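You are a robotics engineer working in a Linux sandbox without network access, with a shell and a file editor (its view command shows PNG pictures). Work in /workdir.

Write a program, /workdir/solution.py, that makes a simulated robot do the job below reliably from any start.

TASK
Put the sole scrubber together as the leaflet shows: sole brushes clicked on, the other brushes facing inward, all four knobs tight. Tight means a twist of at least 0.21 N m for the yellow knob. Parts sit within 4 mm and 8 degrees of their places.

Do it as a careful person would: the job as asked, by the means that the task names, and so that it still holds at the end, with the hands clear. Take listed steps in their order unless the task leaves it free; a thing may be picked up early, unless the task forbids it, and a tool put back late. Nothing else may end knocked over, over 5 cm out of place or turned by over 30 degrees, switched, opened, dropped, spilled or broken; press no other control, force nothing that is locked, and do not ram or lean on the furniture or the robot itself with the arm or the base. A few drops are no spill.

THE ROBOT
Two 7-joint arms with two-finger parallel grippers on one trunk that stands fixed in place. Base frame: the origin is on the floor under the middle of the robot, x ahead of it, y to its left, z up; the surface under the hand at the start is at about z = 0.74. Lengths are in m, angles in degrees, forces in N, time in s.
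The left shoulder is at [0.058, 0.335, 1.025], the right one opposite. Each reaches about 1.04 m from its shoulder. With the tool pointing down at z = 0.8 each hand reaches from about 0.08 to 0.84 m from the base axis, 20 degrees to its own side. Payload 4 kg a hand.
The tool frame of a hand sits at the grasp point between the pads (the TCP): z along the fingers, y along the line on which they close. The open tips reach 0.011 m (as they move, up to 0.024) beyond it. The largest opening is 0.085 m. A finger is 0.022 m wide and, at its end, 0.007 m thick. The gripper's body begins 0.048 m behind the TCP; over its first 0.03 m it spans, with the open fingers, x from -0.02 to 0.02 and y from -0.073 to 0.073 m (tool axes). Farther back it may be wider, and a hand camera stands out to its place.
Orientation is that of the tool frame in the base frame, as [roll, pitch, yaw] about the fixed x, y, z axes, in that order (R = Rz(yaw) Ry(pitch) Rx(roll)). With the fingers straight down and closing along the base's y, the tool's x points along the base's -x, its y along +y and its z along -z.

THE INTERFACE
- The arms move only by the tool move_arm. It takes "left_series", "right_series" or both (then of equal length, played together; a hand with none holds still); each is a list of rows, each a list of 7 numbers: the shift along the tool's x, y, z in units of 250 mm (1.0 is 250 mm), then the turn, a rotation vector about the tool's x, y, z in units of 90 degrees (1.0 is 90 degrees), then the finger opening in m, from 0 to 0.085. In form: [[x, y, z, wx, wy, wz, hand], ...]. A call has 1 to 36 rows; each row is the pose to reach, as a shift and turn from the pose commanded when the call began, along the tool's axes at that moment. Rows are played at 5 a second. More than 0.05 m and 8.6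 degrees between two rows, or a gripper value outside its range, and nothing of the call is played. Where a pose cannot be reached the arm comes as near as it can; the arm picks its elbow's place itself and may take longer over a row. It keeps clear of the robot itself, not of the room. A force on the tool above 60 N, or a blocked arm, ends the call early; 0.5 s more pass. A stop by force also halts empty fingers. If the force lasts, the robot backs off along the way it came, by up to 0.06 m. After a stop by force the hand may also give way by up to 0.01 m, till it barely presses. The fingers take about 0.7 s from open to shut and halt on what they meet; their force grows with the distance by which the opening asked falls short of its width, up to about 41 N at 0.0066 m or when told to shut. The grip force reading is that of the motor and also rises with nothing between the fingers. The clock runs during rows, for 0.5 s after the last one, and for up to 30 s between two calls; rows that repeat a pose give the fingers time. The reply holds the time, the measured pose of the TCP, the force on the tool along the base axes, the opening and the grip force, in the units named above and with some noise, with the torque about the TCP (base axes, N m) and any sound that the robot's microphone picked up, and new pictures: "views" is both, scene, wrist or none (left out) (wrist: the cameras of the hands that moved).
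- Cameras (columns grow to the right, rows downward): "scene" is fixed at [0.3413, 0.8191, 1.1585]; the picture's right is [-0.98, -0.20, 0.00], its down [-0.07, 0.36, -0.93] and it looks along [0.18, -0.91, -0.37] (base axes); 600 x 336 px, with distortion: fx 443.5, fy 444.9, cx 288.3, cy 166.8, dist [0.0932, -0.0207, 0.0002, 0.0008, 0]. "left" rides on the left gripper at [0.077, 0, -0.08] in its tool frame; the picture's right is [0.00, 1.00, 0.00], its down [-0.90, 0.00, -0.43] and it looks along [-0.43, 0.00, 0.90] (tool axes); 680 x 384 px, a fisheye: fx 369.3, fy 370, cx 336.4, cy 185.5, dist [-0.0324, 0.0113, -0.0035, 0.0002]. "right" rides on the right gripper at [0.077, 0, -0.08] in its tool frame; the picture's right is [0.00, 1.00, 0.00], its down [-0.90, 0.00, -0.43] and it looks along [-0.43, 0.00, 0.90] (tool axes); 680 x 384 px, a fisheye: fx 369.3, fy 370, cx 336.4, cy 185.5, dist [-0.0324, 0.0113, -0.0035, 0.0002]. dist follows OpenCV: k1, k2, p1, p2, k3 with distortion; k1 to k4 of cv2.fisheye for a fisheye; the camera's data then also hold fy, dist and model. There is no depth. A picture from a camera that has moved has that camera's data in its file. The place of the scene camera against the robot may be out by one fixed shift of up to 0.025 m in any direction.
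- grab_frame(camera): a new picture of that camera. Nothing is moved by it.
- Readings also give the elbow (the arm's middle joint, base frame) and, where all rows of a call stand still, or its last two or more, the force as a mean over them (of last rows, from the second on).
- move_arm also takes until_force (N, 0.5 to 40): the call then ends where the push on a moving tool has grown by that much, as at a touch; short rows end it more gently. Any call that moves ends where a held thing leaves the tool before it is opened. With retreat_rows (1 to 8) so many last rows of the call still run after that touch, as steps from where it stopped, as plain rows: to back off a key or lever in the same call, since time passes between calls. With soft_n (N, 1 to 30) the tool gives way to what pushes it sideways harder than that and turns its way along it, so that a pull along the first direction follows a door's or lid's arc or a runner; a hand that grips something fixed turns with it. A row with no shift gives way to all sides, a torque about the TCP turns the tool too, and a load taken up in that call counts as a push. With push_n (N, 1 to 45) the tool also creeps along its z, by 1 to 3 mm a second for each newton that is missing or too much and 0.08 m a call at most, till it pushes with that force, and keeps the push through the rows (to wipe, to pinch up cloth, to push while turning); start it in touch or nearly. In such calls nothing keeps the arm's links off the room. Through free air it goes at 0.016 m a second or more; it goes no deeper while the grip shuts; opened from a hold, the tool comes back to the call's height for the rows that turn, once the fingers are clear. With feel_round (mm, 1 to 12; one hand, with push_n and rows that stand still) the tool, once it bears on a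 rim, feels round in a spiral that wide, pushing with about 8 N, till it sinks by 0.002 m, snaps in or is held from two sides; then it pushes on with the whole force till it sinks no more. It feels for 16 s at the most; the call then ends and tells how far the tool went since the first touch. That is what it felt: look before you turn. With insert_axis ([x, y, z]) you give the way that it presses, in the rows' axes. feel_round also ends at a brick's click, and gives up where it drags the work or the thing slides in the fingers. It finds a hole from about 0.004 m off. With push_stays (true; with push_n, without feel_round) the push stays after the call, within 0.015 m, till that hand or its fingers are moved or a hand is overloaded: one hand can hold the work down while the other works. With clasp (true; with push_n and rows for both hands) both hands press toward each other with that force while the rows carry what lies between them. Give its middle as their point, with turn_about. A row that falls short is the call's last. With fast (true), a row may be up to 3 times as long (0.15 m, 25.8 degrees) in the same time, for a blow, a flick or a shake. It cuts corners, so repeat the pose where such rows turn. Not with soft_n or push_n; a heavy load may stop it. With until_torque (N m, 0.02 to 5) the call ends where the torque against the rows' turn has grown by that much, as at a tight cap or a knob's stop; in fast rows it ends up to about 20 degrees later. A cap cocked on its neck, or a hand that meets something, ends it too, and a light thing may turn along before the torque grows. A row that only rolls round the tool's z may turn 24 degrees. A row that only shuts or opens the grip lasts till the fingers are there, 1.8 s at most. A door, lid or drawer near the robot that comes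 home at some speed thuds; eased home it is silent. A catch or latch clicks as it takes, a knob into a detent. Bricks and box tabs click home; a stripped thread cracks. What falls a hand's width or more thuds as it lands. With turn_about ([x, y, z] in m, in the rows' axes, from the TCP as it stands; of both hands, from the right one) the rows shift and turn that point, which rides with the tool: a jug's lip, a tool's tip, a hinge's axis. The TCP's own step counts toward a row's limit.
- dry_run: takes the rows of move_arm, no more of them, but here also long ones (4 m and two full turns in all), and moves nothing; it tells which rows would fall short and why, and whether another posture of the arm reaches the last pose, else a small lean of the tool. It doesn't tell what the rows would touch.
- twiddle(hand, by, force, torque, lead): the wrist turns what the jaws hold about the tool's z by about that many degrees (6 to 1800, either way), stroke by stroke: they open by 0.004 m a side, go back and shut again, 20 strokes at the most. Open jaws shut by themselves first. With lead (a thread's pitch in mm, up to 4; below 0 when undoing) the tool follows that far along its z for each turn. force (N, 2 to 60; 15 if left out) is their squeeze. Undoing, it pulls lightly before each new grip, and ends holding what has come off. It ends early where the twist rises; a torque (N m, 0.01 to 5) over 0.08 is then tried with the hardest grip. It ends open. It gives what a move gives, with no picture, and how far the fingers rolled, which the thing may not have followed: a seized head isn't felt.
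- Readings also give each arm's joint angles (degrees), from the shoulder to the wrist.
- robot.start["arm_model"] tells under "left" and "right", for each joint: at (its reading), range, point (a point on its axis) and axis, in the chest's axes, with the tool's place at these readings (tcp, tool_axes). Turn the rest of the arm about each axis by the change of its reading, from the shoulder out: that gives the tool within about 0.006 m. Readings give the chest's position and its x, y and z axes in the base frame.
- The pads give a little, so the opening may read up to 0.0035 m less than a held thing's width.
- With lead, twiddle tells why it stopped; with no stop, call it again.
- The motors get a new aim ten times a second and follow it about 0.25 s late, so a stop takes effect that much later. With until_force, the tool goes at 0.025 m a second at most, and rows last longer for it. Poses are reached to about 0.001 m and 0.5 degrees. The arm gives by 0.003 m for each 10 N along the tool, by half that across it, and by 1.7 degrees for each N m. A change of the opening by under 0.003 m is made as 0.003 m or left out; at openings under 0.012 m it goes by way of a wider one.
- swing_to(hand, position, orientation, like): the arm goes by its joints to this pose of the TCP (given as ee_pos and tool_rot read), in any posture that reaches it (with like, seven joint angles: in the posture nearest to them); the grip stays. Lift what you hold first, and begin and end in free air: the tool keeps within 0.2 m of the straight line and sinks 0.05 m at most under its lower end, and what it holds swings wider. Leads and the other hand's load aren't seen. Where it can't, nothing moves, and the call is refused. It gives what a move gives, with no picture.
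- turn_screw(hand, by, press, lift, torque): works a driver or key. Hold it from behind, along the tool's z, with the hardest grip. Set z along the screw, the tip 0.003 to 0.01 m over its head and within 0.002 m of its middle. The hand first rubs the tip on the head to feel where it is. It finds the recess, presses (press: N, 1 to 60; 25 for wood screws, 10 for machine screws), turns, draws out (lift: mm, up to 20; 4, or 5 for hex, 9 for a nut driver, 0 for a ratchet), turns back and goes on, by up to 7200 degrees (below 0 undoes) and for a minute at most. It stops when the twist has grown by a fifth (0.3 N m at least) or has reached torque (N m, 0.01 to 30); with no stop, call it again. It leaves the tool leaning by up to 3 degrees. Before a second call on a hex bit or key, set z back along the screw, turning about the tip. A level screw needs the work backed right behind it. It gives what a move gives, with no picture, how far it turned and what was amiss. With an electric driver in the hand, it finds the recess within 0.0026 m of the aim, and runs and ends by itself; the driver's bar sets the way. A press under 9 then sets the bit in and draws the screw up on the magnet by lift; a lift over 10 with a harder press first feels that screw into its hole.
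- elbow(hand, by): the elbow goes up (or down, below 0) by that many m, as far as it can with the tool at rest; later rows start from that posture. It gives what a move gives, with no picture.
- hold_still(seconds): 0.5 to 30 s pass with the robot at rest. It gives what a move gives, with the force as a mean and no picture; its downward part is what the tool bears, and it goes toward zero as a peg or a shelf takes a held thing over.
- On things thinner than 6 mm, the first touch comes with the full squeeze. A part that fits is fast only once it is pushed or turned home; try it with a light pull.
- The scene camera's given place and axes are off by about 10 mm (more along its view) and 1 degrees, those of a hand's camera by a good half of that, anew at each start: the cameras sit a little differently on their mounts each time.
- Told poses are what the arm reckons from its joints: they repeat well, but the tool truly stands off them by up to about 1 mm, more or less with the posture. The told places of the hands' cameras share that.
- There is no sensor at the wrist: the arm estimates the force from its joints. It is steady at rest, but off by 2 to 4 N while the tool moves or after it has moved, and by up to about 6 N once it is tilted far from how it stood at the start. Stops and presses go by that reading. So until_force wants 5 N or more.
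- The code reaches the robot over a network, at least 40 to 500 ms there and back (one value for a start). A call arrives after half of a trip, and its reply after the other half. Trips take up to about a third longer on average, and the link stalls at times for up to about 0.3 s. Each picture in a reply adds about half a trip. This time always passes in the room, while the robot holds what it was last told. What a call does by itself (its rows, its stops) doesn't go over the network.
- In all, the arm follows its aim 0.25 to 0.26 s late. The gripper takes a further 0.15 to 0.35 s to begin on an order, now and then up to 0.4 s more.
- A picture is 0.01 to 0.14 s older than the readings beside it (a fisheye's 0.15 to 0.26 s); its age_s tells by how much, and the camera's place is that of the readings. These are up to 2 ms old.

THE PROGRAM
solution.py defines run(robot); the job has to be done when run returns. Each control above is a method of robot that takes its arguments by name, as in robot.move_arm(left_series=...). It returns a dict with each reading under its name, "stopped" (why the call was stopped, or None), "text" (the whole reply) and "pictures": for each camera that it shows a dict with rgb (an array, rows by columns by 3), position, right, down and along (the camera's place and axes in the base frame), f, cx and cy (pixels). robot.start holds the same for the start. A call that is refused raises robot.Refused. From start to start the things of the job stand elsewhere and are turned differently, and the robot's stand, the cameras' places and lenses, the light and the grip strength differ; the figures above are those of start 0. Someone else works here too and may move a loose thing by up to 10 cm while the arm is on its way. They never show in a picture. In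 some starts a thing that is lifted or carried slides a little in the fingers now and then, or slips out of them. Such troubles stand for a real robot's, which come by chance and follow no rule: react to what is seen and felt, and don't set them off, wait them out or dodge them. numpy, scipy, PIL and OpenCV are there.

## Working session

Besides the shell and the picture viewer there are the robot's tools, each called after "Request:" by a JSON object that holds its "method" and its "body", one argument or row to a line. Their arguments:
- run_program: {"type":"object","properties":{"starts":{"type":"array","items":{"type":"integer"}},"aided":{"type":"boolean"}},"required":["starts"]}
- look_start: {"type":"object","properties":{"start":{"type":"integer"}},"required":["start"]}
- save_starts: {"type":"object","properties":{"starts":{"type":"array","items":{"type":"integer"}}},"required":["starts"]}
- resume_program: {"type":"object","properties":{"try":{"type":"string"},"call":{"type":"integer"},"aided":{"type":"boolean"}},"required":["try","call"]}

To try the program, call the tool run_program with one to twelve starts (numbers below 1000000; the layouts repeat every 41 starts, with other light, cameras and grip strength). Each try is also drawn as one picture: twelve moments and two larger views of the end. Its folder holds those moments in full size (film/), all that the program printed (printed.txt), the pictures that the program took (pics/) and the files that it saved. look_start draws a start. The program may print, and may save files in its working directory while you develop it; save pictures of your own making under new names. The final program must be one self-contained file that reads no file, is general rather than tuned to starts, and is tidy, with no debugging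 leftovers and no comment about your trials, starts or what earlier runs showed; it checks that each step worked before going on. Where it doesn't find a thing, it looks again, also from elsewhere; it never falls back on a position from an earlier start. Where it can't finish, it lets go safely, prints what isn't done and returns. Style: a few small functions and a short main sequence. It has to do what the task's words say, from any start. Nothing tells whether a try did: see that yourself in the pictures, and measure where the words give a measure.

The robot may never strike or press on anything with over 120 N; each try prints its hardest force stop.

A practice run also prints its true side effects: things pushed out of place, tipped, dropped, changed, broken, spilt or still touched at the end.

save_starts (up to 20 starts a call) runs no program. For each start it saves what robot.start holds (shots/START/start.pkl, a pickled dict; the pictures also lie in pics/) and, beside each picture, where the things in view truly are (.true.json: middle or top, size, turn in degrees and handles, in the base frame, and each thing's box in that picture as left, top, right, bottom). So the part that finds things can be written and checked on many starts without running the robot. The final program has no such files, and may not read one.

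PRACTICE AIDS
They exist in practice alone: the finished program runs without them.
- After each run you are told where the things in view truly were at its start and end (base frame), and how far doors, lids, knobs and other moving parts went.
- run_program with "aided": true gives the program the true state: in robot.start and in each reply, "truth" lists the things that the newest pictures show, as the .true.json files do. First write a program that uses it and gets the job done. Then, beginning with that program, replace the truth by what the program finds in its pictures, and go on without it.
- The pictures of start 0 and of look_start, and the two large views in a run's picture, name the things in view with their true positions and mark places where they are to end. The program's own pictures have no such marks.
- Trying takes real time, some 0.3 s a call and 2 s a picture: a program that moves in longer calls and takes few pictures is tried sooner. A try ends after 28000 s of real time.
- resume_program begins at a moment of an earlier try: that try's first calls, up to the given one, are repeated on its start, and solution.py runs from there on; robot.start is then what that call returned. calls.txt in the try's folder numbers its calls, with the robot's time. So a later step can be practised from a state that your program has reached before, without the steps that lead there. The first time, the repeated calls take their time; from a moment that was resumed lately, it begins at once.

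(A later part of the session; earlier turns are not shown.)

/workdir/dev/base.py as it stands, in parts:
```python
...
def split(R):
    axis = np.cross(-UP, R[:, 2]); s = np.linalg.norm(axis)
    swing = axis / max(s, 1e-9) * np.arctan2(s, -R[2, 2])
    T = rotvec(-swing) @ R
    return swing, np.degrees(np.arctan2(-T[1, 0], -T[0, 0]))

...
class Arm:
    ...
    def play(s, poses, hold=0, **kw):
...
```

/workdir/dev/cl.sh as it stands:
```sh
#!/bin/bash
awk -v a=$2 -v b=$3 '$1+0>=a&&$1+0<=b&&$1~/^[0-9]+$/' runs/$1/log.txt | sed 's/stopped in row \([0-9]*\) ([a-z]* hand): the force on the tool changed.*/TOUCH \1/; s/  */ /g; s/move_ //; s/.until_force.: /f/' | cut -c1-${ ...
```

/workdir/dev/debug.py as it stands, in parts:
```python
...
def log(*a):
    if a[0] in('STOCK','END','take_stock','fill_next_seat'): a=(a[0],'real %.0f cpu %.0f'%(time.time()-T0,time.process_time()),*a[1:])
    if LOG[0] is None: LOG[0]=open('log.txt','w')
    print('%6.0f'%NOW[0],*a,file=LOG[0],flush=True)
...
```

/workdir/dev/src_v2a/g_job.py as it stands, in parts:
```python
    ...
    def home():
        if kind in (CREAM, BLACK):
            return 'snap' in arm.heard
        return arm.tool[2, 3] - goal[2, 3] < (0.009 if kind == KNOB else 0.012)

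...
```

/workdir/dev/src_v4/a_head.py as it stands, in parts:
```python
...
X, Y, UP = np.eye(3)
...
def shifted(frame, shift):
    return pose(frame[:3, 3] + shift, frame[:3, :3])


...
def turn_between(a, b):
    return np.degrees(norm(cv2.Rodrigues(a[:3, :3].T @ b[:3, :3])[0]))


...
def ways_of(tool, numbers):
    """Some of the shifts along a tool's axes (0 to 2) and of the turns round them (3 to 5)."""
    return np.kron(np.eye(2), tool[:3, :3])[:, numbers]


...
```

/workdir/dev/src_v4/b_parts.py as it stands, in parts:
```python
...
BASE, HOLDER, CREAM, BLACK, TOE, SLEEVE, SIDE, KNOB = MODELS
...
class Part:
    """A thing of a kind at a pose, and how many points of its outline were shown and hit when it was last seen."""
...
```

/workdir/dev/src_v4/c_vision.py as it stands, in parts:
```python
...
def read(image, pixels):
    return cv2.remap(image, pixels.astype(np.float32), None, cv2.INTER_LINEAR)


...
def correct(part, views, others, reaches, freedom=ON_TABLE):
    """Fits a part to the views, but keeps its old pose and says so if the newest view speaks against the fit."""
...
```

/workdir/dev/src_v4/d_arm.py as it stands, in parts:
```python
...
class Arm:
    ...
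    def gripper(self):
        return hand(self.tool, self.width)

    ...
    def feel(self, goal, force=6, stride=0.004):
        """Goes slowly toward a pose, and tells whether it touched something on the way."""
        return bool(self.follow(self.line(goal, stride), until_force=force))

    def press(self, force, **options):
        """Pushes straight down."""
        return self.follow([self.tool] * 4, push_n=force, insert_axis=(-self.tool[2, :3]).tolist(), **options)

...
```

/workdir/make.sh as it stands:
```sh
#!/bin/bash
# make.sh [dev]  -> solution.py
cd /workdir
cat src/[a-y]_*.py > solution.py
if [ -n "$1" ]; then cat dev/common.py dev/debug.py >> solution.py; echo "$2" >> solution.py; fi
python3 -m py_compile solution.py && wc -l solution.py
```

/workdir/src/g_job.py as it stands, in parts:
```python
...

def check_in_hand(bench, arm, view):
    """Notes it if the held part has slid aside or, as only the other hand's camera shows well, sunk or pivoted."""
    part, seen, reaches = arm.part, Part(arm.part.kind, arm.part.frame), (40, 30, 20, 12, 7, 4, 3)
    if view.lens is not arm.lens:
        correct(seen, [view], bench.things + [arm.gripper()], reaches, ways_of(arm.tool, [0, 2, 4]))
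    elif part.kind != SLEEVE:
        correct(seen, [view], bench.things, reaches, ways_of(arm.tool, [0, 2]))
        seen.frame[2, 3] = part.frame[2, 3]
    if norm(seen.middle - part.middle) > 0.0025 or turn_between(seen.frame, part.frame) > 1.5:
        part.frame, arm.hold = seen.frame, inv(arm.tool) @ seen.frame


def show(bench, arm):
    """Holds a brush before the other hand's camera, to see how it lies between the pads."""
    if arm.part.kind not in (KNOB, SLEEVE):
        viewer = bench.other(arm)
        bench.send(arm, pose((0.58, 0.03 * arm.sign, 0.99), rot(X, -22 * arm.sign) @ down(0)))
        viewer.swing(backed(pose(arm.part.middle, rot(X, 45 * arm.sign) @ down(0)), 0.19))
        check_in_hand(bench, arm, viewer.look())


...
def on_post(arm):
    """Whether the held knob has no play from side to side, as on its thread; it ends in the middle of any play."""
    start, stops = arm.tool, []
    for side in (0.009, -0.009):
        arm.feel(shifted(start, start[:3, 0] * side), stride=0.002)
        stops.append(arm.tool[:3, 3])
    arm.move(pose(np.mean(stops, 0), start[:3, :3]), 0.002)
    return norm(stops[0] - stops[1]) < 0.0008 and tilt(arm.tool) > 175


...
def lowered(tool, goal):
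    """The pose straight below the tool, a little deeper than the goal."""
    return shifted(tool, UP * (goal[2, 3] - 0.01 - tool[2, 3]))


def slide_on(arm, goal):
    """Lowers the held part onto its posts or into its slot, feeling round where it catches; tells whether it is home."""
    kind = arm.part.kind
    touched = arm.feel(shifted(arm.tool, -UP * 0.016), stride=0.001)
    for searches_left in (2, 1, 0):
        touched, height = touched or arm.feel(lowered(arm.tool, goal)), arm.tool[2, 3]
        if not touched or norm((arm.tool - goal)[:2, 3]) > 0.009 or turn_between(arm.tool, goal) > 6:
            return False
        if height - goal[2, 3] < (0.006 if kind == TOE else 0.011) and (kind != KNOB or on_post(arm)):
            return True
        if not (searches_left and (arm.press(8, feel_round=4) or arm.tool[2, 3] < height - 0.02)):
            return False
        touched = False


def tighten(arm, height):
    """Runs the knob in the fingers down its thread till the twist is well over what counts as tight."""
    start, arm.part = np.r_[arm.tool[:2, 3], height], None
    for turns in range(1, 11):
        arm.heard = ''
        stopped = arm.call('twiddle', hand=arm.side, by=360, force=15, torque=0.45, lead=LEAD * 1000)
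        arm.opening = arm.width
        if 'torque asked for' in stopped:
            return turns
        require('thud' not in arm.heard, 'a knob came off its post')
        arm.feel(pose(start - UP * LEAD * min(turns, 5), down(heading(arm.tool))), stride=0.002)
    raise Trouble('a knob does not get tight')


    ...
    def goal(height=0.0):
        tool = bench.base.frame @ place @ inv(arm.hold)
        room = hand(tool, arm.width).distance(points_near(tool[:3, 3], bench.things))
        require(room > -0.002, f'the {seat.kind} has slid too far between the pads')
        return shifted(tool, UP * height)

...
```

```bash
cd /workdir && cat > dev/kn2.py <<'E'
import re,sys,glob,numpy as np
P=lambda x:np.array(re.search(r'\[(-?[\d.]+), (-?[\d.]+), (-?[\d.]+)\]',x).groups(),float)
n=0
for f in sorted(glob.glob('runs/*/log.txt')):
    L=open(f).read().split('\n')
    for i,l in enumerate(L):
        if 'SLID knob True' in l or ('finish_step knob' in l and 'SLID' not in L[i-1]):
            mv=[x for x in L[i-9:i] if 'until_force' in x][-3:]
            if len(mv)<3: continue
            a,b,c=map(P,mv); play=np.linalg.norm(b-c)*1000
            nxt=[x for x in L[i:i+25] if 'twidd' in x][:1]; tr=[x for x in L[i:i+8] if 'TROUBLE' in x]
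            n+=1
            if play>0.35: print(f[5:17],'play %.1f'%play,'z',a[2],b[2],c[2],nxt and nxt[0][-150:],tr)
print(n)
E
python3 dev/kn2.py | cut -c1-330
```

```text
031_start15/ play 3.0 z 0.8682 0.8712 0.8698    607    #310 twidd l {'by': 360} [0.5801, 0.0513, 0.868] [180, 0, 167] w 0.0425 F [0, 0, 0]  ['fingers rolled: 360.0', 'strokes: 3'] []
031_start4/l play 1.4 z 0.8674 0.8674 0.8688   1437    #443 twidd r {'by': 360} [0.6983, -0.1175, 0.8663] [-179, 0, 1] w 0.0436 F [1, -1, -2]  ['fingers rolled: 360.0', 'strokes: 4'] []
035_start23/ play 3.0 z 0.8672 0.8702 0.8684   1815    #691 twidd l {'by': 120} [0.5897, 0.0415, 0.8686] [180, 0, -123] w 0.0424 F [-1, 1, -1]  ['fingers rolled: 120.0', 'strokes: 2'] []
035_start23/ play 2.0 z 0.868 0.8702 0.8688   1871    #716 twidd r {'by': 120} [0.5807, -0.1464, 0.8678] [-180, 0, -123] w 0.0424 F [0, 0, 1]  ['fingers rolled: 120.0', 'strokes: 2'] []
036_start22/ play 2.6 z 0.87 0.871 0.8693    770    #313 twidd r {'by': 120} [0.6172, -0.1648, 0.8709] [-179, 1, -120] w 0.0424 F [0, 0, 0]  ['fingers rolled: 120.0', 'strokes: 2'] []
036_start25/ play 3.9 z 0.8695 0.8698 0.8702    930    #367 twidd r {'by': 120} [0.5623, -0.1121, 0.8668] [180, -1, -117] w 0.0428 F [0, 0, 0]  ['fingers rolled: 120.0', 'strokes: 2'] []
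036_start25/ play 3.5 z 0.8683 0.869 0.8714   1047    #416 twidd r {'by': 120} [0.6659, -0.1072, 0.8678] [180, 0, -117] w 0.0428 F [-1, 0, 0]  ['fingers rolled: 120.0', 'strokes: 2'] []
036_start28/ play 3.2 z 0.8691 0.8696 0.8699    562    #273 twidd r {'by': 120} [0.5179, -0.0677, 0.8668] [180, 0, -116] w 0.0424 F [0, 0, 1]  ['fingers rolled: 120.0', 'strokes: 2'] []
036_start28/ play 3.3 z 0.8694 0.8708 0.8687    619    #298 twidd l {'by': 120} [0.6091, 0.1266, 0.8703] [180, 0, -117] w 0.0424 F [-2, -1, 2]  ['fingers rolled: 120.0', 'strokes: 2'] []
039_start20/ play 2.7 z 0.8676 0.8704 0.8688  578    #266 twidd l {'by': 120} [0.5422, 0.0763, 0.8697] [180, 0, -121] w 0.0428 F [1, 3, 1] J [-14, 11, 85]  ['fingers rolled: 120.0', 'strokes: 2'] []
039_start25/ play 2.7 z 0.8703 0.8711 0.8699  {'by': 120} [0.5621, -0.1128, 0.8707] [180, 0, -117] w 0.0435 F [-1, -1, 0] J [42, -32, -117]  ['heard: thud', 'fingers rolled: 120.0', 'strokes: 2'] []
79
```

```bash
cd /workdir && dev/cl.sh 042_start48 455 480 150 | sed 's/J \[[^]]*\]//' | grep -v look; echo ...; dev/cl.sh 042_start48 630 680 150 | sed 's/J \[[^]]*\]//'| grep -v look; echo ...; dev/cl.sh 042_start48 824 850 150 | sed 's/J \[[^]]*\]//'| grep -v look; grep -A12 "STOCK" runs/042_start48/log.txt | grep "sleeve\|STOCK"
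```

```text
 455 #197 r [0.5634, -0.1725, 0.893] [-180, 0, -30] w 0.0296 F [-1, -1, 0]  
 455 STATE 197 fill
 455 fill_next_seat real 465 cpu 21
 455 CHOSE sleeve [ 0.482 -0.149 0.759] right p0 right p0 cost 2.1
 455 pick sleeve
 458 #198 r [0.5638, -0.1722, 0.9534] [-180, 0, -30] w 0.0296 F [0, -2, 0]  
 464 #199 swing r [0.4815, -0.1494, 0.9529] [180, 0, 90] w 0.0296 F [1, 1, 1]  
 464 CHECK sleeve moved 0.4 -0.7,0.8,0.5 y0 t0 m1.00/12 
 467 #201 r [0.4809, -0.1492, 0.8802] [-180, 0, 90] w 0.0296 F [0, -1, -1]  
 468 #202 r [0.4821, -0.1489, 0.8401] [180, 0, 90] w 0.0296 F [-1, -1, 0]  
 468 CHECK sleeve moved 0.2 -0.5,0.8,0.5 y0 t0 m1.00/12 
 470 #204 r [0.4807, -0.1493, 0.8245] [-180, 0, 90] w 0.0296 F [-1, 0, 0]  
 473 #205 r {f6} [0.4819, -0.1498, 0.7853] [180, 0, 90] w 0.0296 F [-1, 0, 0]  
 475 #206 r [0.4821, -0.1497, 0.7855] [180, 0, 90] w 0.0072 F [-1, 0, 0]  
 476 #207 r [0.482, -0.1497, 0.7855] [180, 0, 90] w 0.03 F [-1, 0, 0]  
 476 TROUBLE the fingers did not close on the sleeve as they should
 476 free_hands
 479 #208 r [0.4814, -0.1496, 0.8931] [180, 0, 90] w 0.03 F [0, -1, 0]  
 479 STATE 208 stock
 479 take_stock real 483 cpu 22
...
 631 #252 r [0.4884, -0.0711, 0.8395] [-180, 0, 0] w 0.03 F [1, 0, 1]  
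 631 CHECK sleeve moved 0.3 -0.5,1.1,0.5 y0 t0 m1.00/12 
 633 #254 r [0.4886, -0.0725, 0.8249] [-180, 0, 0] w 0.03 F [1, 0, 1]  
 636 #255 r {f6} [0.4889, -0.0715, 0.7848] [180, 0, 0] w 0.03 F [-1, 0, 1]  
 638 #256 r [0.489, -0.0712, 0.7851] [-180, 0, 0] w 0.0208 F [0, -1, 1]  
 640 #257 r [0.4889, -0.0715, 0.9151] [-180, 0, 0] w 0.02 F [1, 1, 0]  
 640 mount sleeve
 644 #258 r [0.6682, -0.1745, 0.9144] [180, 0, 90] w 0.02 F [-1, 0, 1]  
 644 CHECK base moved 0.2 0.4,0.7,0.0 y-0 t0 m0.93/99 
 646 #260 r [0.6677, -0.1735, 0.903] [180, 0, 90] w 0.02 F [0, 0, 1]  
 648 #261 r [0.6676, -0.1734, 0.9026] [-180, 0, 90] w 0.02 F [0, 0, 1]  
 648 INHAND before 0.4,0.7,13.0 y0 t0 m1.00/12 
 648 CHECK base moved 0.1 0.5,0.8,0.0 y-0 t0 m0.96/94 
 650 #263 r [0.668, -0.1751, 0.8996] [180, 0, 90] w 0.02 F [0, 0, 1]  
 650 slide_on right
 654 #264 r {f6} [0.6683, -0.1745, 0.8834] [-180, 0, 90] w 0.02 F [0, 1, 0]  
 659 #265 r {f6} [0.6684, -0.1742, 0.8114] [-180, 0, 90] w 0.02 F [0, 0, 0]  TOUCH 21
 677 #266 r {'push_n': 8, 'feel_round': 4} [0.6678, -0.1742, 0.8114] [179, 0, 90] w 0.02 F [1, 4, 7]  ['the right tool went since the f
 677 SLID sleeve False [-0.1 -0.2 12.3] turn 0.7
 680 #267 r [0.6674, -0.1756, 0.8961] [180, 0, 90] w 0.02 F [2, 2, -1]  
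...
 824 #308 r {'push_n': 8, 'feel_round': 4} [0.6679, -0.1729, 0.8099] [179, 1, 90] w 0.02 F [0, 0, 4]  ['the right tool went since the f
 824 SLID sleeve False [-0.1 1.1 10.8] turn 1.2
 827 #309 r [0.6683, -0.1741, 0.901] [179, 1, 89] w 0.02 F [1, 0, 0]  
 827 TROUBLE the sleeve does not go into its place
 827 free_hands
 828 #310 r [0.6685, -0.1742, 0.9152] [179, 1, 89] w 0.02 F [0, -1, 2]  
 828 put_down right base
 828 show right
 834 #311 r [0.449, 0.0007, 0.9156] [180, 0, -30] w 0.02 F [1, -1, 1]  
 835 #312 r [0.4488, -0.0002, 0.9022] [-180, 0, -30] w 0.02 F [0, -1, 2]  
 837 #313 r [0.4482, -0.0005, 0.8245] [180, 0, -30] w 0.02 F [1, 0, 0]  
 840 #314 r {f6} [0.4485, 0.0002, 0.796] [180, 0, -30] w 0.02 F [0, 0, 1]  TOUCH 9
 841 #315 r [0.4485, 0.0001, 0.796] [180, 0, -30] w 0.032 F [0, 0, 1]  
 843 #316 r [0.4487, -0.0004, 0.8262] [180, 0, -30] w 0.032 F [1, -1, 0]  
 845 #317 r [0.4491, -0.0002, 0.8931] [180, 0, -30] w 0.032 F [-1, -1, 0]  
 845 TROUBLE the sleeve did not come down as it should
 845 free_hands
 845 STATE 317 stock
 845 take_stock real 867 cpu 58
 847 #318 r [0.4491, -0.0003, 0.8931] [180, 0, -30] w 0.0853 F [-1, -1, 0]  
 849 #319 r [0.4485, 0.0, 0.9404] [180, 0, -30] w 0.0853 F [0, 0, 0]  
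   101 STOCK real 96 cpu 12 
        sleeve [ 0.437 -0.045  0.759] -0.5,0.2,0.5 y0 t0 m1.00/68 
   592 STOCK real 599 cpu 55 
        sleeve [ 0.489 -0.072  0.759] -0.3,0.9,0.5 y0 t0 m0.97/120 
        sleeve [ 0.545 -0.226  0.759] 0.6,0.5,0.5 y0 t0 m0.95/86
   956 STOCK real 962 cpu 87 
        sleeve [0.449 0.    0.759] -0.1,0.2,0.5 y0 t0 m1.00/120 
        sleeve [ 0.544 -0.226  0.759] 0.5,0.6,0.5 y0 t0 m0.90/87
```

```bash
cd /workdir && python3 - <<'E'
p='src/g_job.py'; s=open(p).read()
old=s[s.index('def slide_on'):s.index('def tighten')]
new='''def slide_on(arm, goal):
    """Lowers the held part onto its posts or into its slot, feeling round where it catches; tells whether it is home."""
    kind = arm.part.kind
    touched = arm.feel(shifted(arm.tool, -UP * 0.016), stride=0.001)
    for searches_left in (2, 1, 0):
        touched, height = touched or arm.feel(lowered(arm.tool, goal)), arm.tool[2, 3]
        if not touched or norm((arm.tool - goal)[:2, 3]) > 0.009 or turn_between(arm.tool, goal) > 6:
            break
        if height - goal[2, 3] < {TOE: 0.006, SLEEVE: 0.025}.get(kind, 0.011) and (kind != KNOB or on_post(arm)):
            return True
        if not (searches_left and (arm.press(8, feel_round=4) or kind == KNOB or arm.tool[2, 3] < height - 0.02)):
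            break
        touched = False
    return kind == KNOB and arm.feel(shifted(arm.tool, UP * 0.012), 12, 0.002)      # its thread may have taken after all


'''
s=s.replace(old,new)
s=s.replace('''    """Whether the held knob has no play from side to side, as on its thread; it ends in the middle of any play."""''','''    """Whether the held knob has hardly any play from side to side, as on its post; it ends in the middle of that play."""''')
s=s.replace("norm(stops[0] - stops[1]) < 0.0008","norm(stops[0] - stops[1]) < 0.0017")
open(p,'w').write(s)
E
grep -n "STATE" runs/042_start43/log.txt | tail -5; grep -n "STATE" runs/042_start45/log.txt | tail -5; cat dev/res.sh
```

```text
442:   615 STATE 276 fill
482:   660 STATE 301 fill
520:   694 STATE 324 fill
650:  1062 STATE 412 fill
700:  1306 STATE 446 fill
425:   655 STATE 268 fill
464:   706 STATE 292 fill
588:  1101 STATE 375 fill
640:  1362 STATE 411 fill
692:  1624 STATE 447 fill
#!/bin/bash
# res.sh RUN CALL [extra] : dev build that takes up the bench state saved at that call
cd /workdir
S=$(python3 -c "
import pickle,glob
s=pickle.load(open(glob.glob('runs/$1*')[0]+'/states.pkl','rb'))[$2]; s['n']=$2; print('RESUME[0]='+repr(s).replace('np.float64','float').replace('np.True_','True'))")
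./make.sh dev "$S; $3"
```

```bash
cd /workdir && dev/res.sh 042_start43 324 "QUICK[0]=True; ATTEMPTS=3"
```

```text
1695 solution.py
```

Request:
{"method": "resume_program", "body": {
  "try": "042_start43",
  "call": 324,
  "aided": true
}}

```text
start 43: the program ran to its end; ended at 928 s after 112 calls; force stops 0; side effects: none; picture: runs/043_start43/film.png
truly, at the start (base frame, m): scrubber base middle [0.595, -0.078, 0.792], turned -91.0 degrees; red toe brush middle [0.389, -0.04, 0.756], turned 80.0 degrees; blue side brush middle [0.629, -0.251, 0.76], turned -97.0 degrees; blue side brush middle [0.671, -0.346, 0.76], turned 86.0 degrees; spacer sleeve middle [0.538, 0.079, 0.759], turned 144.0 degrees; spacer sleeve middle [0.389, 0.044, 0.759], turned 61.0 degrees; spacer sleeve middle [0.415, -0.144, 0.759], turned 16.0 degrees; spacer sleeve middle [0.518, -0.348, 0.759], turned -43.0 degrees; black sole brush middle [0.648, 0.1, 0.758], turned -92.0 degrees; cream sole brush middle [0.632, 0.249, 0.758], turned -91.0 degrees; black sole brush middle [0.657, 0.157, 0.758], turned -95.0 degrees; yellow knob middle [0.466, 0.075, 0.75], turned -6.0 degrees; yellow knob middle [0.413, 0.099, 0.75], turned -168.0 degrees; yellow knob middle [0.423, -0.235, 0.75], turned 118.0 degrees; yellow knob middle [0.483, -0.257, 0.75], turned 133.0 degrees; red tape gun middle [0.547, 0.374, 0.769], turned 10.0 degrees
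truly, at the end (base frame, m): scrubber base middle [0.595, -0.078, 0.792], turned -91.0 degrees; red toe brush middle [0.678, -0.08, 0.8], turned -91.0 degrees; blue side brush middle [0.585, 0.003, 0.813], turned -91.0 degrees; blue side brush middle [0.58, -0.157, 0.813], turned 89.0 degrees; spacer sleeve middle [0.632, -0.172, 0.773], turned -7.0 degrees; spacer sleeve middle [0.637, 0.015, 0.773], turned -92.0 degrees; spacer sleeve middle [0.532, 0.019, 0.774], turned 46.0 degrees; spacer sleeve middle [0.529, -0.171, 0.773], turned -73.0 degrees; black sole brush middle [0.581, -0.124, 0.772], turned 89.0 degrees; cream sole brush middle [0.583, -0.077, 0.772], turned -91.0 degrees; black sole brush middle [0.584, -0.03, 0.772], turned -91.0 degrees; yellow knob middle [0.533, 0.018, 0.85], turned 179.0 degrees; yellow knob middle [0.528, -0.17, 0.85], turned 119.0 degrees; yellow knob middle [0.632, -0.172, 0.85], turned -62.0 degrees; yellow knob middle [0.637, 0.016, 0.85], turned 119.0 degrees; brown carton right bottom flap middle [0.458, 0.57, 0.744], turned to -0.0 degrees (shut 90.0, open 0.0)
truly, parts that move: brown carton right bottom flap turns from 90 (shut) to 0 (open) degrees: -0 at the start, -0 to -0 on the way, -0 at the end
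The scrubber is together.
```

```bash
cd /workdir && dev/cl.sh 043_start43 700 930 170 | grep "f6\|f12\|push_n\|POST\|SLID\|twid" | sed 's/J \[[^]]*\]//; s/{.push_n.: 8, .feel_round.: 4}/ROUND/' | cut -c1-110 | grep -B3 -A1 "POST" | grep -v "^--" | head -70
```

```text
 720 #343 r {f6} [0.5289, -0.171, 0.87] [180, 0, -1] w 0.0285 F [0, 0, 2]  TOUCH 16
 722 #344 r {f6} [0.5297, -0.1708, 0.8704] [-180, 0, -1] w 0.0285 F [0, 0, 2]  TOUCH 4
 724 #345 r {f6} [0.5251, -0.1712, 0.8708] [180, -1, -2] w 0.0285 F [0, -1, 3]  TOUCH 6
 725 OFF_POST
 742 #347 r ROUND [0.527, -0.1698, 0.8669] [-180, -1, -1] w 0.0285 F [10, -4, 7]  ['the right tool went since 
 743 #348 r {f6} [0.527, -0.1699, 0.8669] [-180, -1, -1] w 0.0285 F [0, 0, 2]  TOUCH 3
 744 #349 r {f6} [0.527, -0.1699, 0.8669] [-180, -1, -1] w 0.0285 F [-1, 0, 2]  TOUCH 4
 746 #350 r {f6} [0.527, -0.1699, 0.8669] [-180, -1, -2] w 0.0285 F [0, 0, 2]  TOUCH 3
 747 ON_POST
 747 SLID knob True [-1.9 1.3 0.1] turn 1.2
 788 #370 r {f6} [0.6292, -0.1741, 0.871] [-180, 0, -2] w 0.0285 F [0, 1, 2]  TOUCH 17
 790 #371 r {f6} [0.6389, -0.1742, 0.8711] [-180, 0, -2] w 0.0285 F [0, 0, 0]  
 792 #372 r {f6} [0.6192, -0.1742, 0.8711] [-180, 0, -1] w 0.0285 F [1, 0, 0]  
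 794 OFF_POST
 800 #374 r ROUND [0.6315, -0.1726, 0.8675] [-180, 0, -2] w 0.0285 F [1, 0, 3]  stopped in row 4 (right hand):
 802 #375 r {f6} [0.6315, -0.1726, 0.8675] [-180, -1, -2] w 0.0285 F [1, 0, 3]  TOUCH 3
 803 #376 r {f6} [0.6315, -0.1726, 0.8675] [-180, 0, -2] w 0.0285 F [1, 0, 3]  TOUCH 3
 804 #377 r {f6} [0.6315, -0.1726, 0.8675] [-180, -1, -2] w 0.0285 F [2, 0, 2]  TOUCH 3
 805 ON_POST
 805 SLID knob True [2.7 1.2 0.2] turn 0.7
 844 #397 r {f6} [0.532, 0.0183, 0.868] [180, 0, -1] w 0.0285 F [-2, -1, -2]  TOUCH 18
 845 #398 r {f6} [0.532, 0.0183, 0.868] [180, 0, -1] w 0.0285 F [0, 0, -2]  TOUCH 4
 847 #399 r {f6} [0.5239, 0.0185, 0.8715] [180, 0, -1] w 0.0285 F [0, 0, 3]  
 848 OFF_POST
 861 #401 r ROUND [0.5314, 0.0179, 0.868] [-180, 0, -1] w 0.0285 F [1, 1, 2]  stopped in row 4 (right hand): i
 862 #402 r {f6} [0.5314, 0.0179, 0.868] [-180, 0, -1] w 0.0285 F [0, 1, 2]  TOUCH 3
 863 #403 r {f6} [0.5314, 0.0179, 0.868] [-180, 0, -1] w 0.0285 F [0, 0, 2]  TOUCH 3
 864 #404 r {f6} [0.5314, 0.0179, 0.868] [-180, 0, -1] w 0.0285 F [0, 0, 2]  TOUCH 4
 865 ON_POST
 865 SLID knob True [-1.4 0.2 0.6] turn 0.7
 898 #424 r {f6} [0.6325, 0.0156, 0.8714] [-180, 0, -1] w 0.0285 F [0, -1, 2]  TOUCH 17
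 899 #425 r {f6} [0.6412, 0.0156, 0.8712] [-180, 0, -1] w 0.0285 F [0, 1, 1]  
 902 #426 r {f6} [0.6238, 0.0152, 0.8715] [-180, 0, -1] w 0.0285 F [1, 0, 1]  
 904 OFF_POST
 910 #428 r ROUND [0.6357, 0.0156, 0.8677] [-180, 0, -1] w 0.0285 F [-1, 0, 1]  stopped in row 4 (right hand):
 911 #429 r {f6} [0.6357, 0.0156, 0.8677] [-180, 0, -1] w 0.0285 F [0, 0, 1]  TOUCH 3
 912 #430 r {f6} [0.6357, 0.0156, 0.8677] [-180, 0, -1] w 0.0285 F [-1, 0, 1]  TOUCH 3
 913 #431 r {f6} [0.6357, 0.0156, 0.8677] [-180, 0, -1] w 0.0285 F [0, 0, 1]  TOUCH 3
 914 ON_POST
 914 SLID knob True [ 2.9 -0.1 0.4] turn 0.4
```

```bash
cd /workdir && python3 dev/kn.py 043 | sed 's/  */ /g'; cat > dev/ih.py <<'E'
import re,sys,glob,numpy as np
g=lambda x:np.array(re.search(r'(-?[\d.]+),(-?[\d.]+),(-?[\d.]+) y',x).groups(),float)
for f in sorted(sum([glob.glob('runs/%s*/log.txt'%a) for a in sys.argv[1:]],[])):
    L=open(f).read().split('\n')
    for i,l in enumerate(L):
        if 'INHAND' in l and 'CHECK' in L[i-1]:
            try: b,a=g(l),g(L[i-1])
            except AttributeError: continue
            own='CHECK base' in L[i+1]
            if 'TAKEN' in l or np.hypot(*b[:2])>2.5: print(f[5:16],'own' if own else 'other',L[i-1].split('CHECK')[1].split('moved')[0],'before',b,'after',a,'TAKEN' in l,L[i-1][-20:])
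E
python3 dev/ih.py 042 043
```

```text
043_start43 before [-1.4 0.3] fit [-0.1 0.3] used 1.4 fit 0.3 -0 nRY
043_start43 before [0.9 0.1] fit [3.5 0. ] used 3.5 fit 3.5 -1 nrY
043_start43 before [-0.7 0.7] fit [1.4 0.6] used 1.0 fit 1.5 0 nrY
043_start43 before [ 0.1 -0.2] fit [ 2.9 -0.3] used 2.9 fit 2.9 0 nrY
042_start43 own  toe brush  before [-1.7  0.4  1. ] after [-1.6  4.2  0.3] True 0.3 y0 t0 m0.64/119 
042_start45 other  toe brush  before [ 2.2 -1.8 -0.2] after [ 0.3 -1.3 -1.4] False 1.4 y0 t-0 m0.92/92 
042_start45 own  toe brush  before [-0.8 -2.5 -0.3] after [-0.8 -0.6  0.5] False 0.5 y0 t0 m0.75/130 
042_start47 other  toe brush  before [ 3.3 -0.9  2.6] after [-1.4  0.4 -0.7] True 7 y-0 t-0 m0.68/121 
042_start47 own  toe brush  before [-0.8 -0.9 -1.4] after [-0.8  2.2  8. ] True ,8.0 y0 t0 m0.57/80 
042_start47 own  knob  before [ 0.3 -0.1 -0.4] after [ 4.5 -0.1  2.7] True 2.7 y0 t-1 m0.68/34 
042_start48 other  toe brush  before [-0.7 -0.6 -2.1] after [-0.  -0.1 -1. ] True .0 y-0 t1 m0.84/110 
042_start48 own  knob  before [-0.7  0.7 -0.6] after [1.8 0.7 2.9] True ,2.9 y0 t0 m1.00/34 
043_start43 own  knob  before [-0.4 -0.3 -0.3] after [ 2.2 -0.4  2.7] True .7 y-0 t-1 m1.00/34 
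043_start43 own  knob  before [-1.1 -0.2 -0.2] after [ 1.7 -0.3  2.8] True ,2.8 y0 t0 m0.97/34 
```

```bash
cd /workdir && python3 - <<'E'
p='src/g_job.py'; s=open(p).read()
old=s[s.index('def check_in_hand'):s.index('def show')]
new='''def check_in_hand(bench, arm, view):
    """Notes it if the held part has slid aside or, as only the other hand's camera shows well, sunk or pivoted."""
    part, seen, reaches = arm.part, Part(arm.part.kind, arm.part.frame), (40, 30, 20, 12, 7, 4, 3)
    own = view.lens is arm.lens
    if not own:
        correct(seen, [view], bench.things + [arm.gripper()], reaches, ways_of(arm.tool, [0, 2, 4]))
    elif part.kind != SLEEVE:
        correct(seen, [view], bench.things, reaches, ways_of(arm.tool, [0, 2]))
        seen.frame[2, 3] = part.frame[2, 3]
    if norm(seen.middle - part.middle) > (0.005 if own else 0.0025) or turn_between(seen.frame, part.frame) > 1.5:
        part.frame, arm.hold = seen.frame, inv(arm.tool) @ seen.frame


'''
s=s.replace(old,new)
open(p,'w').write(s)
E
./make.sh dev "QUICK[0]=True; ATTEMPTS=8"
```

```text
1696 solution.py
```

Request:
{"method": "run_program", "body": {
  "starts": [49,50,52,53,54,55],
  "aided": true
}}

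```text
start 49: the program ran to its end; ended at 1319 s after 563 calls; force stops 0; side effects: none; picture: runs/044_start49/film.png
truly, at the start (base frame, m): scrubber base middle [0.622, 0.035, 0.792], turned -98.0 degrees; red toe brush middle [0.504, 0.265, 0.786], turned -90.0 degrees; blue side brush middle [0.63, -0.144, 0.76], turned -98.0 degrees; blue side brush middle [0.692, -0.281, 0.76], turned -122.0 degrees; spacer sleeve middle [0.468, 0.16, 0.759], turned -92.0 degrees; spacer sleeve middle [0.428, 0.189, 0.759], turned 56.0 degrees; spacer sleeve middle [0.423, -0.262, 0.759], turned -28.0 degrees; spacer sleeve middle [0.434, 0.014, 0.759], turned 65.0 degrees; black sole brush middle [0.661, 0.197, 0.758], turned -92.0 degrees; cream sole brush middle [0.754, 0.339, 0.758], turned 80.0 degrees; black sole brush middle [0.676, 0.271, 0.758], turned -94.0 degrees; yellow knob middle [0.366, 0.238, 0.75], turned 54.0 degrees; yellow knob middle [0.433, 0.249, 0.75], turned -155.0 degrees; yellow knob middle [0.412, -0.112, 0.75], turned 51.0 degrees; yellow knob middle [0.451, 0.073, 0.75], turned 123.0 degrees
truly, at the end (base frame, m): scrubber base middle [0.622, 0.035, 0.792], turned -98.0 degrees; red toe brush middle [0.705, 0.025, 0.8], turned -98.0 degrees; blue side brush middle [0.6, -0.042, 0.813], turned 82.0 degrees; blue side brush middle [0.622, 0.116, 0.813], turned -98.0 degrees; spacer sleeve middle [0.571, 0.137, 0.773], turned -101.0 degrees; spacer sleeve middle [0.675, 0.123, 0.774], turned -101.0 degrees; spacer sleeve middle [0.545, -0.049, 0.773], turned -69.0 degrees; spacer sleeve middle [0.649, -0.064, 0.774], turned -164.0 degrees; black sole brush middle [0.616, 0.083, 0.772], turned -98.0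 degrees; cream sole brush middle [0.61, 0.037, 0.772], turned 82.0 degrees; black sole brush middle [0.604, -0.01, 0.772], turned -98.0 degrees; yellow knob middle [0.546, -0.049, 0.85], turned -8.0 degrees; yellow knob middle [0.674, 0.123, 0.85], turned -128.0 degrees; yellow knob middle [0.571, 0.137, 0.85], turned 52.0 degrees; yellow knob middle [0.649, -0.063, 0.85], turned -8.0 degrees; short white post middle [0.515, -0.51, 0.764], turned 90.0 degrees
the sleeve is not where it was
the sleeve slipped out of the fingers
The scrubber is together.

start 50: the program ran to its end; ended at 1009 s after 452 calls; force stops 0; side effects: none; picture: runs/044_start50/film.png
truly, at the start (base frame, m): scrubber base middle [0.615, -0.123, 0.792], turned -88.0 degrees; red toe brush middle [0.437, 0.102, 0.756], turned 100.0 degrees; blue side brush middle [0.68, -0.312, 0.76], turned -92.0 degrees; blue side brush middle [0.664, -0.447, 0.76], turned 172.0 degrees; spacer sleeve middle [0.663, 0.103, 0.759], turned 158.0 degrees; spacer sleeve middle [0.469, -0.144, 0.759], turned -167.0 degrees; spacer sleeve middle [0.424, -0.139, 0.759], turned 62.0 degrees; spacer sleeve middle [0.433, -0.317, 0.759], turned 77.0 degrees; black sole brush middle [0.706, 0.045, 0.758], turned -90.0 degrees; cream sole brush middle [0.693, 0.173, 0.758], turned -84.0 degrees; black sole brush middle [0.794, 0.103, 0.758], turned -97.0 degrees; yellow knob middle [0.502, 0.197, 0.75], turned -35.0 degrees; yellow knob middle [0.443, -0.048, 0.75], turned -171.0 degrees; yellow knob middle [0.543, -0.299, 0.75], turned -169.0 degrees; yellow knob middle [0.442, -0.227, 0.75], turned -151.0 degrees; red tape gun middle [0.597, 0.324, 0.769], turned 10.0 degrees
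truly, at the end (base frame, m): scrubber base middle [0.615, -0.123, 0.792], turned -88.0 degrees; red toe brush middle [0.695, -0.12, 0.8], turned -88.0 degrees; blue side brush middle [0.601, -0.044, 0.813], turned -88.0 degrees; blue side brush middle [0.607, -0.203, 0.813], turned 92.0 degrees; spacer sleeve middle [0.547, -0.032, 0.773], turned 70.0 degrees; spacer sleeve middle [0.652, -0.028, 0.773], turned 81.0 degrees; spacer sleeve middle [0.659, -0.216, 0.773], turned 5.0 degrees; spacer sleeve middle [0.555, -0.22, 0.773], turned 15.0 degrees; black sole brush middle [0.601, -0.077, 0.772], turned -88.0 degrees; cream sole brush middle [0.603, -0.124, 0.772], turned -88.0 degrees; black sole brush middle [0.605, -0.171, 0.772], turned -88.0 degrees; yellow knob middle [0.548, -0.032, 0.85], turned -178.0 degrees; yellow knob middle [0.659, -0.216, 0.85], turned -178.0 degrees; yellow knob middle [0.652, -0.028, 0.85], turned -177.0 degrees; yellow knob middle [0.555, -0.22, 0.85], turned -178.0 degrees; brown carton back bottom flap middle [0.504, 0.555, 0.751], turned to 0.0 degrees (shut 90.0, open 0.0)
truly, parts that move: brown carton back bottom flap turns from 90 (shut) to 0 (open) degrees: 0 at the start, 0 to 0 on the way, 0 at the end
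the sleeve slipped out of the fingers
The scrubber is together.

start 52: the program ran to its end; ended at 949 s after 454 calls; force stops 0; side effects: none; picture: runs/044_start52/film.png
truly, at the start (base frame, m): scrubber base middle [0.697, -0.02, 0.792], turned -95.0 degrees; red toe brush middle [0.604, 0.215, 0.786], turned -90.0 degrees; blue side brush middle [0.652, -0.238, 0.76], turned 169.0 degrees; blue side brush middle [0.805, -0.356, 0.76], turned -179.0 degrees; spacer sleeve middle [0.476, -0.202, 0.759], turned 96.0 degrees; spacer sleeve middle [0.504, -0.037, 0.759], turned 117.0 degrees; spacer sleeve middle [0.463, 0.09, 0.759], turned -79.0 degrees; spacer sleeve middle [0.756, -0.206, 0.759], turned 54.0 degrees; black sole brush middle [0.722, 0.149, 0.758], turned -91.0 degrees; cream sole brush middle [0.761, 0.26, 0.758], turned -92.0 degrees; black sole brush middle [0.727, 0.21, 0.758], turned -90.0 degrees; yellow knob middle [0.515, 0.16, 0.75], turned 163.0 degrees; yellow knob middle [0.528, 0.215, 0.75], turned 176.0 degrees; yellow knob middle [0.518, 0.042, 0.75], turned 133.0 degrees; yellow knob middle [0.527, -0.265, 0.75], turned 170.0 degrees; red tape gun middle [0.647, 0.424, 0.769], turned 10.0 degrees
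truly, at the end (base frame, m): scrubber base middle [0.653, -0.004, 0.792], turned -98.0 degrees; red toe brush middle [0.736, -0.016, 0.8], turned -99.0 degrees; blue side brush middle [0.629, -0.081, 0.813], turned 82.0 degrees; blue side brush middle [0.653, 0.077, 0.813], turned -98.0 degrees; spacer sleeve middle [0.706, 0.084, 0.774], turned 147.0 degrees; spacer sleeve middle [0.604, 0.099, 0.774], turned 18.0 degrees; spacer sleeve middle [0.576, -0.087, 0.773], turned -117.0 degrees; spacer sleeve middle [0.68, -0.102, 0.773], turned 49.0 degrees; black sole brush middle [0.635, -0.048, 0.772], turned -98.0 degrees; cream sole brush middle [0.641, -0.002, 0.772], turned -99.0 degrees; black sole brush middle [0.648, 0.045, 0.772], turned -98.0 degrees; yellow knob middle [0.706, 0.084, 0.85], turned 172.0 degrees; yellow knob middle [0.603, 0.099, 0.85], turned 172.0 degrees; yellow knob middle [0.679, -0.102, 0.85], turned 112.0 degrees; yellow knob middle [0.577, -0.087, 0.85], turned 172.0 degrees; brown carton right bottom flap middle [0.558, 0.62, 0.744], turned to -0.0 degrees (shut 90.0, open 0.0)
truly, parts that move: brown carton right bottom flap turns from 90 (shut) to 0 (open) degrees: -0 at the start, -0 to -0 on the way, -0 at the end; brown carton back bottom flap turns from 90 (shut) to 0 (open) degrees: 0 at the start, 0 to 0 on the way, 0 at the end
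the side brush is not where it was
The scrubber is together.

start 53: the program ran to its end; ended at 948 s after 449 calls; force stops 0; side effects: none; picture: runs/044_start53/film.png
truly, at the start (base frame, m): scrubber base middle [0.678, 0.03, 0.792], turned -90.0 degrees; red toe brush middle [0.604, 0.265, 0.786], turned -90.0 degrees; blue side brush middle [0.745, -0.15, 0.76], turned -104.0 degrees; blue side brush middle [0.598, -0.293, 0.76], turned 19.0 degrees; spacer sleeve middle [0.493, 0.316, 0.759], turned -98.0 degrees; spacer sleeve middle [0.496, 0.247, 0.759], turned 174.0 degrees; spacer sleeve middle [0.453, -0.001, 0.759], turned -100.0 degrees; spacer sleeve middle [0.507, -0.096, 0.759], turned 117.0 degrees; black sole brush middle [0.73, 0.186, 0.758], turned -93.0 degrees; cream sole brush middle [0.809, 0.329, 0.758], turned 90.0 degrees; black sole brush middle [0.782, 0.255, 0.758], turned -94.0 degrees; yellow knob middle [0.526, 0.134, 0.75], turned -153.0 degrees; yellow knob middle [0.665, 0.239, 0.75], turned -7.0 degrees; yellow knob middle [0.492, -0.172, 0.75], turned -117.0 degrees; yellow knob middle [0.494, -0.228, 0.75], turned 87.0 degrees; red tape gun middle [0.647, 0.474, 0.769], turned 10.0 degrees
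truly, at the end (base frame, m): scrubber base middle [0.656, 0.032, 0.792], turned -90.0 degrees; red toe brush middle [0.74, 0.031, 0.8], turned -90.0 degrees; blue side brush middle [0.645, 0.112, 0.813], turned -90.0 degrees; blue side brush middle [0.645, -0.048, 0.813], turned 90.0 degrees; spacer sleeve middle [0.697, 0.127, 0.774], turned 171.0 degrees; spacer sleeve middle [0.593, 0.127, 0.774], turned 54.0 degrees; spacer sleeve middle [0.696, -0.062, 0.773], turned 163.0 degrees; spacer sleeve middle [0.591, -0.061, 0.773], turned 26.0 degrees; black sole brush middle [0.644, 0.079, 0.772], turned -90.0 degrees; cream sole brush middle [0.644, 0.032, 0.772], turned 90.0 degrees; black sole brush middle [0.644, -0.015, 0.772], turned -90.0 degrees; yellow knob middle [0.696, 0.126, 0.85], turned 120.0 degrees; yellow knob middle [0.592, 0.127, 0.85], turned -61.0 degrees; yellow knob middle [0.696, -0.062, 0.85], turned -120.0 degrees; yellow knob middle [0.592, -0.061, 0.85], turned -60.0 degrees; short white post middle [0.615, -0.51, 0.764], turned 90.0 degrees
truly, parts that move: brown carton right bottom flap turns from 90 (shut) to 0 (open) degrees: -0 at the start, -0 to -0 on the way, -0 at the end
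the sleeve is not where it was
The scrubber is together.

start 54: the program ran to its end; ended at 721 s after 377 calls; force stops 0; side effects: none; picture: runs/044_start54/film.png
truly, at the start (base frame, m): scrubber base middle [0.641, -0.085, 0.792], turned -87.0 degrees; red toe brush middle [0.595, 0.089, 0.757], turned 7.0 degrees; blue side brush middle [0.715, -0.259, 0.76], turned -80.0 degrees; blue side brush middle [0.708, -0.398, 0.76], turned 173.0 degrees; spacer sleeve middle [0.523, 0.25, 0.759], turned 174.0 degrees; spacer sleeve middle [0.483, 0.03, 0.759], turned 6.0 degrees; spacer sleeve middle [0.513, -0.375, 0.759], turned -57.0 degrees; spacer sleeve middle [0.455, 0.204, 0.759], turned -41.0 degrees; black sole brush middle [0.757, 0.093, 0.758], turned -77.0 degrees; cream sole brush middle [0.767, 0.214, 0.758], turned -80.0 degrees; black sole brush middle [0.688, 0.155, 0.758], turned -88.0 degrees; yellow knob middle [0.64, 0.241, 0.75], turned -20.0 degrees; yellow knob middle [0.461, -0.117, 0.75], turned -89.0 degrees; yellow knob middle [0.427, -0.32, 0.75], turned 113.0 degrees; yellow knob middle [0.493, -0.257, 0.75], turned -164.0 degrees; lace spool middle [0.585, -0.54, 0.752], turned 90.0 degrees
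truly, at the end (base frame, m): scrubber base middle [0.641, -0.085, 0.792], turned -87.0 degrees; red toe brush middle [0.721, -0.079, 0.8], turned -87.0 degrees; blue side brush middle [0.625, -0.006, 0.813], turned -87.0 degrees; blue side brush middle [0.633, -0.165, 0.813], turned 93.0 degrees; spacer sleeve middle [0.572, 0.005, 0.773], turned 147.0 degrees; spacer sleeve middle [0.687, -0.176, 0.773], turned -111.0 degrees; spacer sleeve middle [0.584, -0.183, 0.773], turned -84.0 degrees; spacer sleeve middle [0.676, 0.012, 0.774], turned -99.0 degrees; black sole brush middle [0.632, -0.133, 0.772], turned -87.0 degrees; cream sole brush middle [0.629, -0.086, 0.772], turned -87.0 degrees; black sole brush middle [0.626, -0.039, 0.772], turned -87.0 degrees; yellow knob middle [0.572, 0.005, 0.85], turned 3.0 degrees; yellow knob middle [0.676, 0.011, 0.85], turned -57.0 degrees; yellow knob middle [0.583, -0.183, 0.85], turned -56.0 degrees; yellow knob middle [0.687, -0.176, 0.85], turned -176.0 degrees; brown carton right bottom flap middle [0.508, 0.57, 0.744], turned to -0.0 degrees (shut 90.0, open 0.0)
truly, parts that move: brown carton right bottom flap turns from 90 (shut) to 0 (open) degrees: -0 at the start, -0 to -0 on the way, -0 at the end; brown carton back bottom flap turns from 90 (shut) to 0 (open) degrees: 0 at the start, 0 to 0 on the way, 0 at the end
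The scrubber is together.

start 55: the program ran to its end; ended at 1003 s after 481 calls; force stops 0; side effects: none; picture: runs/044_start55/film.png
truly, at the start (base frame, m): scrubber base middle [0.676, 0.072, 0.792], turned -88.0 degrees; red toe brush middle [0.583, 0.353, 0.758], turned -108.0 degrees; blue side brush middle [0.701, -0.106, 0.76], turned -78.0 degrees; blue side brush middle [0.685, -0.238, 0.76], turned 144.0 degrees; spacer sleeve middle [0.52, 0.153, 0.759], turned 131.0 degrees; spacer sleeve middle [0.507, -0.137, 0.759], turned 37.0 degrees; spacer sleeve middle [0.519, 0.211, 0.759], turned 103.0 degrees; spacer sleeve middle [0.822, -0.041, 0.759], turned 131.0 degrees; black sole brush middle [0.727, 0.252, 0.758], turned -88.0 degrees; cream sole brush middle [0.802, 0.368, 0.758], turned -92.0 degrees; black sole brush middle [0.771, 0.309, 0.758], turned -81.0 degrees; yellow knob middle [0.568, 0.236, 0.75], turned -121.0 degrees; yellow knob middle [0.475, 0.393, 0.75], turned -97.0 degrees; yellow knob middle [0.552, -0.197, 0.75], turned -39.0 degrees; yellow knob middle [0.502, 0.0, 0.75], turned -56.0 degrees
truly, at the end (base frame, m): scrubber base middle [0.632, 0.073, 0.792], turned -88.0 degrees; red toe brush middle [0.715, 0.075, 0.8], turned -88.0 degrees; blue side brush middle [0.618, 0.153, 0.813], turned -88.0 degrees; blue side brush middle [0.623, -0.007, 0.813], turned 92.0 degrees; spacer sleeve middle [0.67, 0.169, 0.774], turned 128.0 degrees; spacer sleeve middle [0.57, -0.022, 0.773], turned 8.0 degrees; spacer sleeve middle [0.566, 0.166, 0.774], turned 102.0 degrees; spacer sleeve middle [0.675, -0.019, 0.773], turned -167.0 degrees; black sole brush middle [0.619, 0.12, 0.772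], turned -88.0 degrees; cream sole brush middle [0.62, 0.073, 0.772], turned -89.0 degrees; black sole brush middle [0.621, 0.026, 0.772], turned -88.0 degrees; yellow knob middle [0.669, 0.168, 0.85], turned 62.0 degrees; yellow knob middle [0.565, 0.165, 0.85], turned -118.0 degrees; yellow knob middle [0.571, -0.022, 0.85], turned -57.0 degrees; yellow knob middle [0.675, -0.019, 0.85], turned -178.0 degrees; short white post middle [0.615, -0.46, 0.764], turned 90.0 degrees
the black sole brush is not where it was
The scrubber is together.
```

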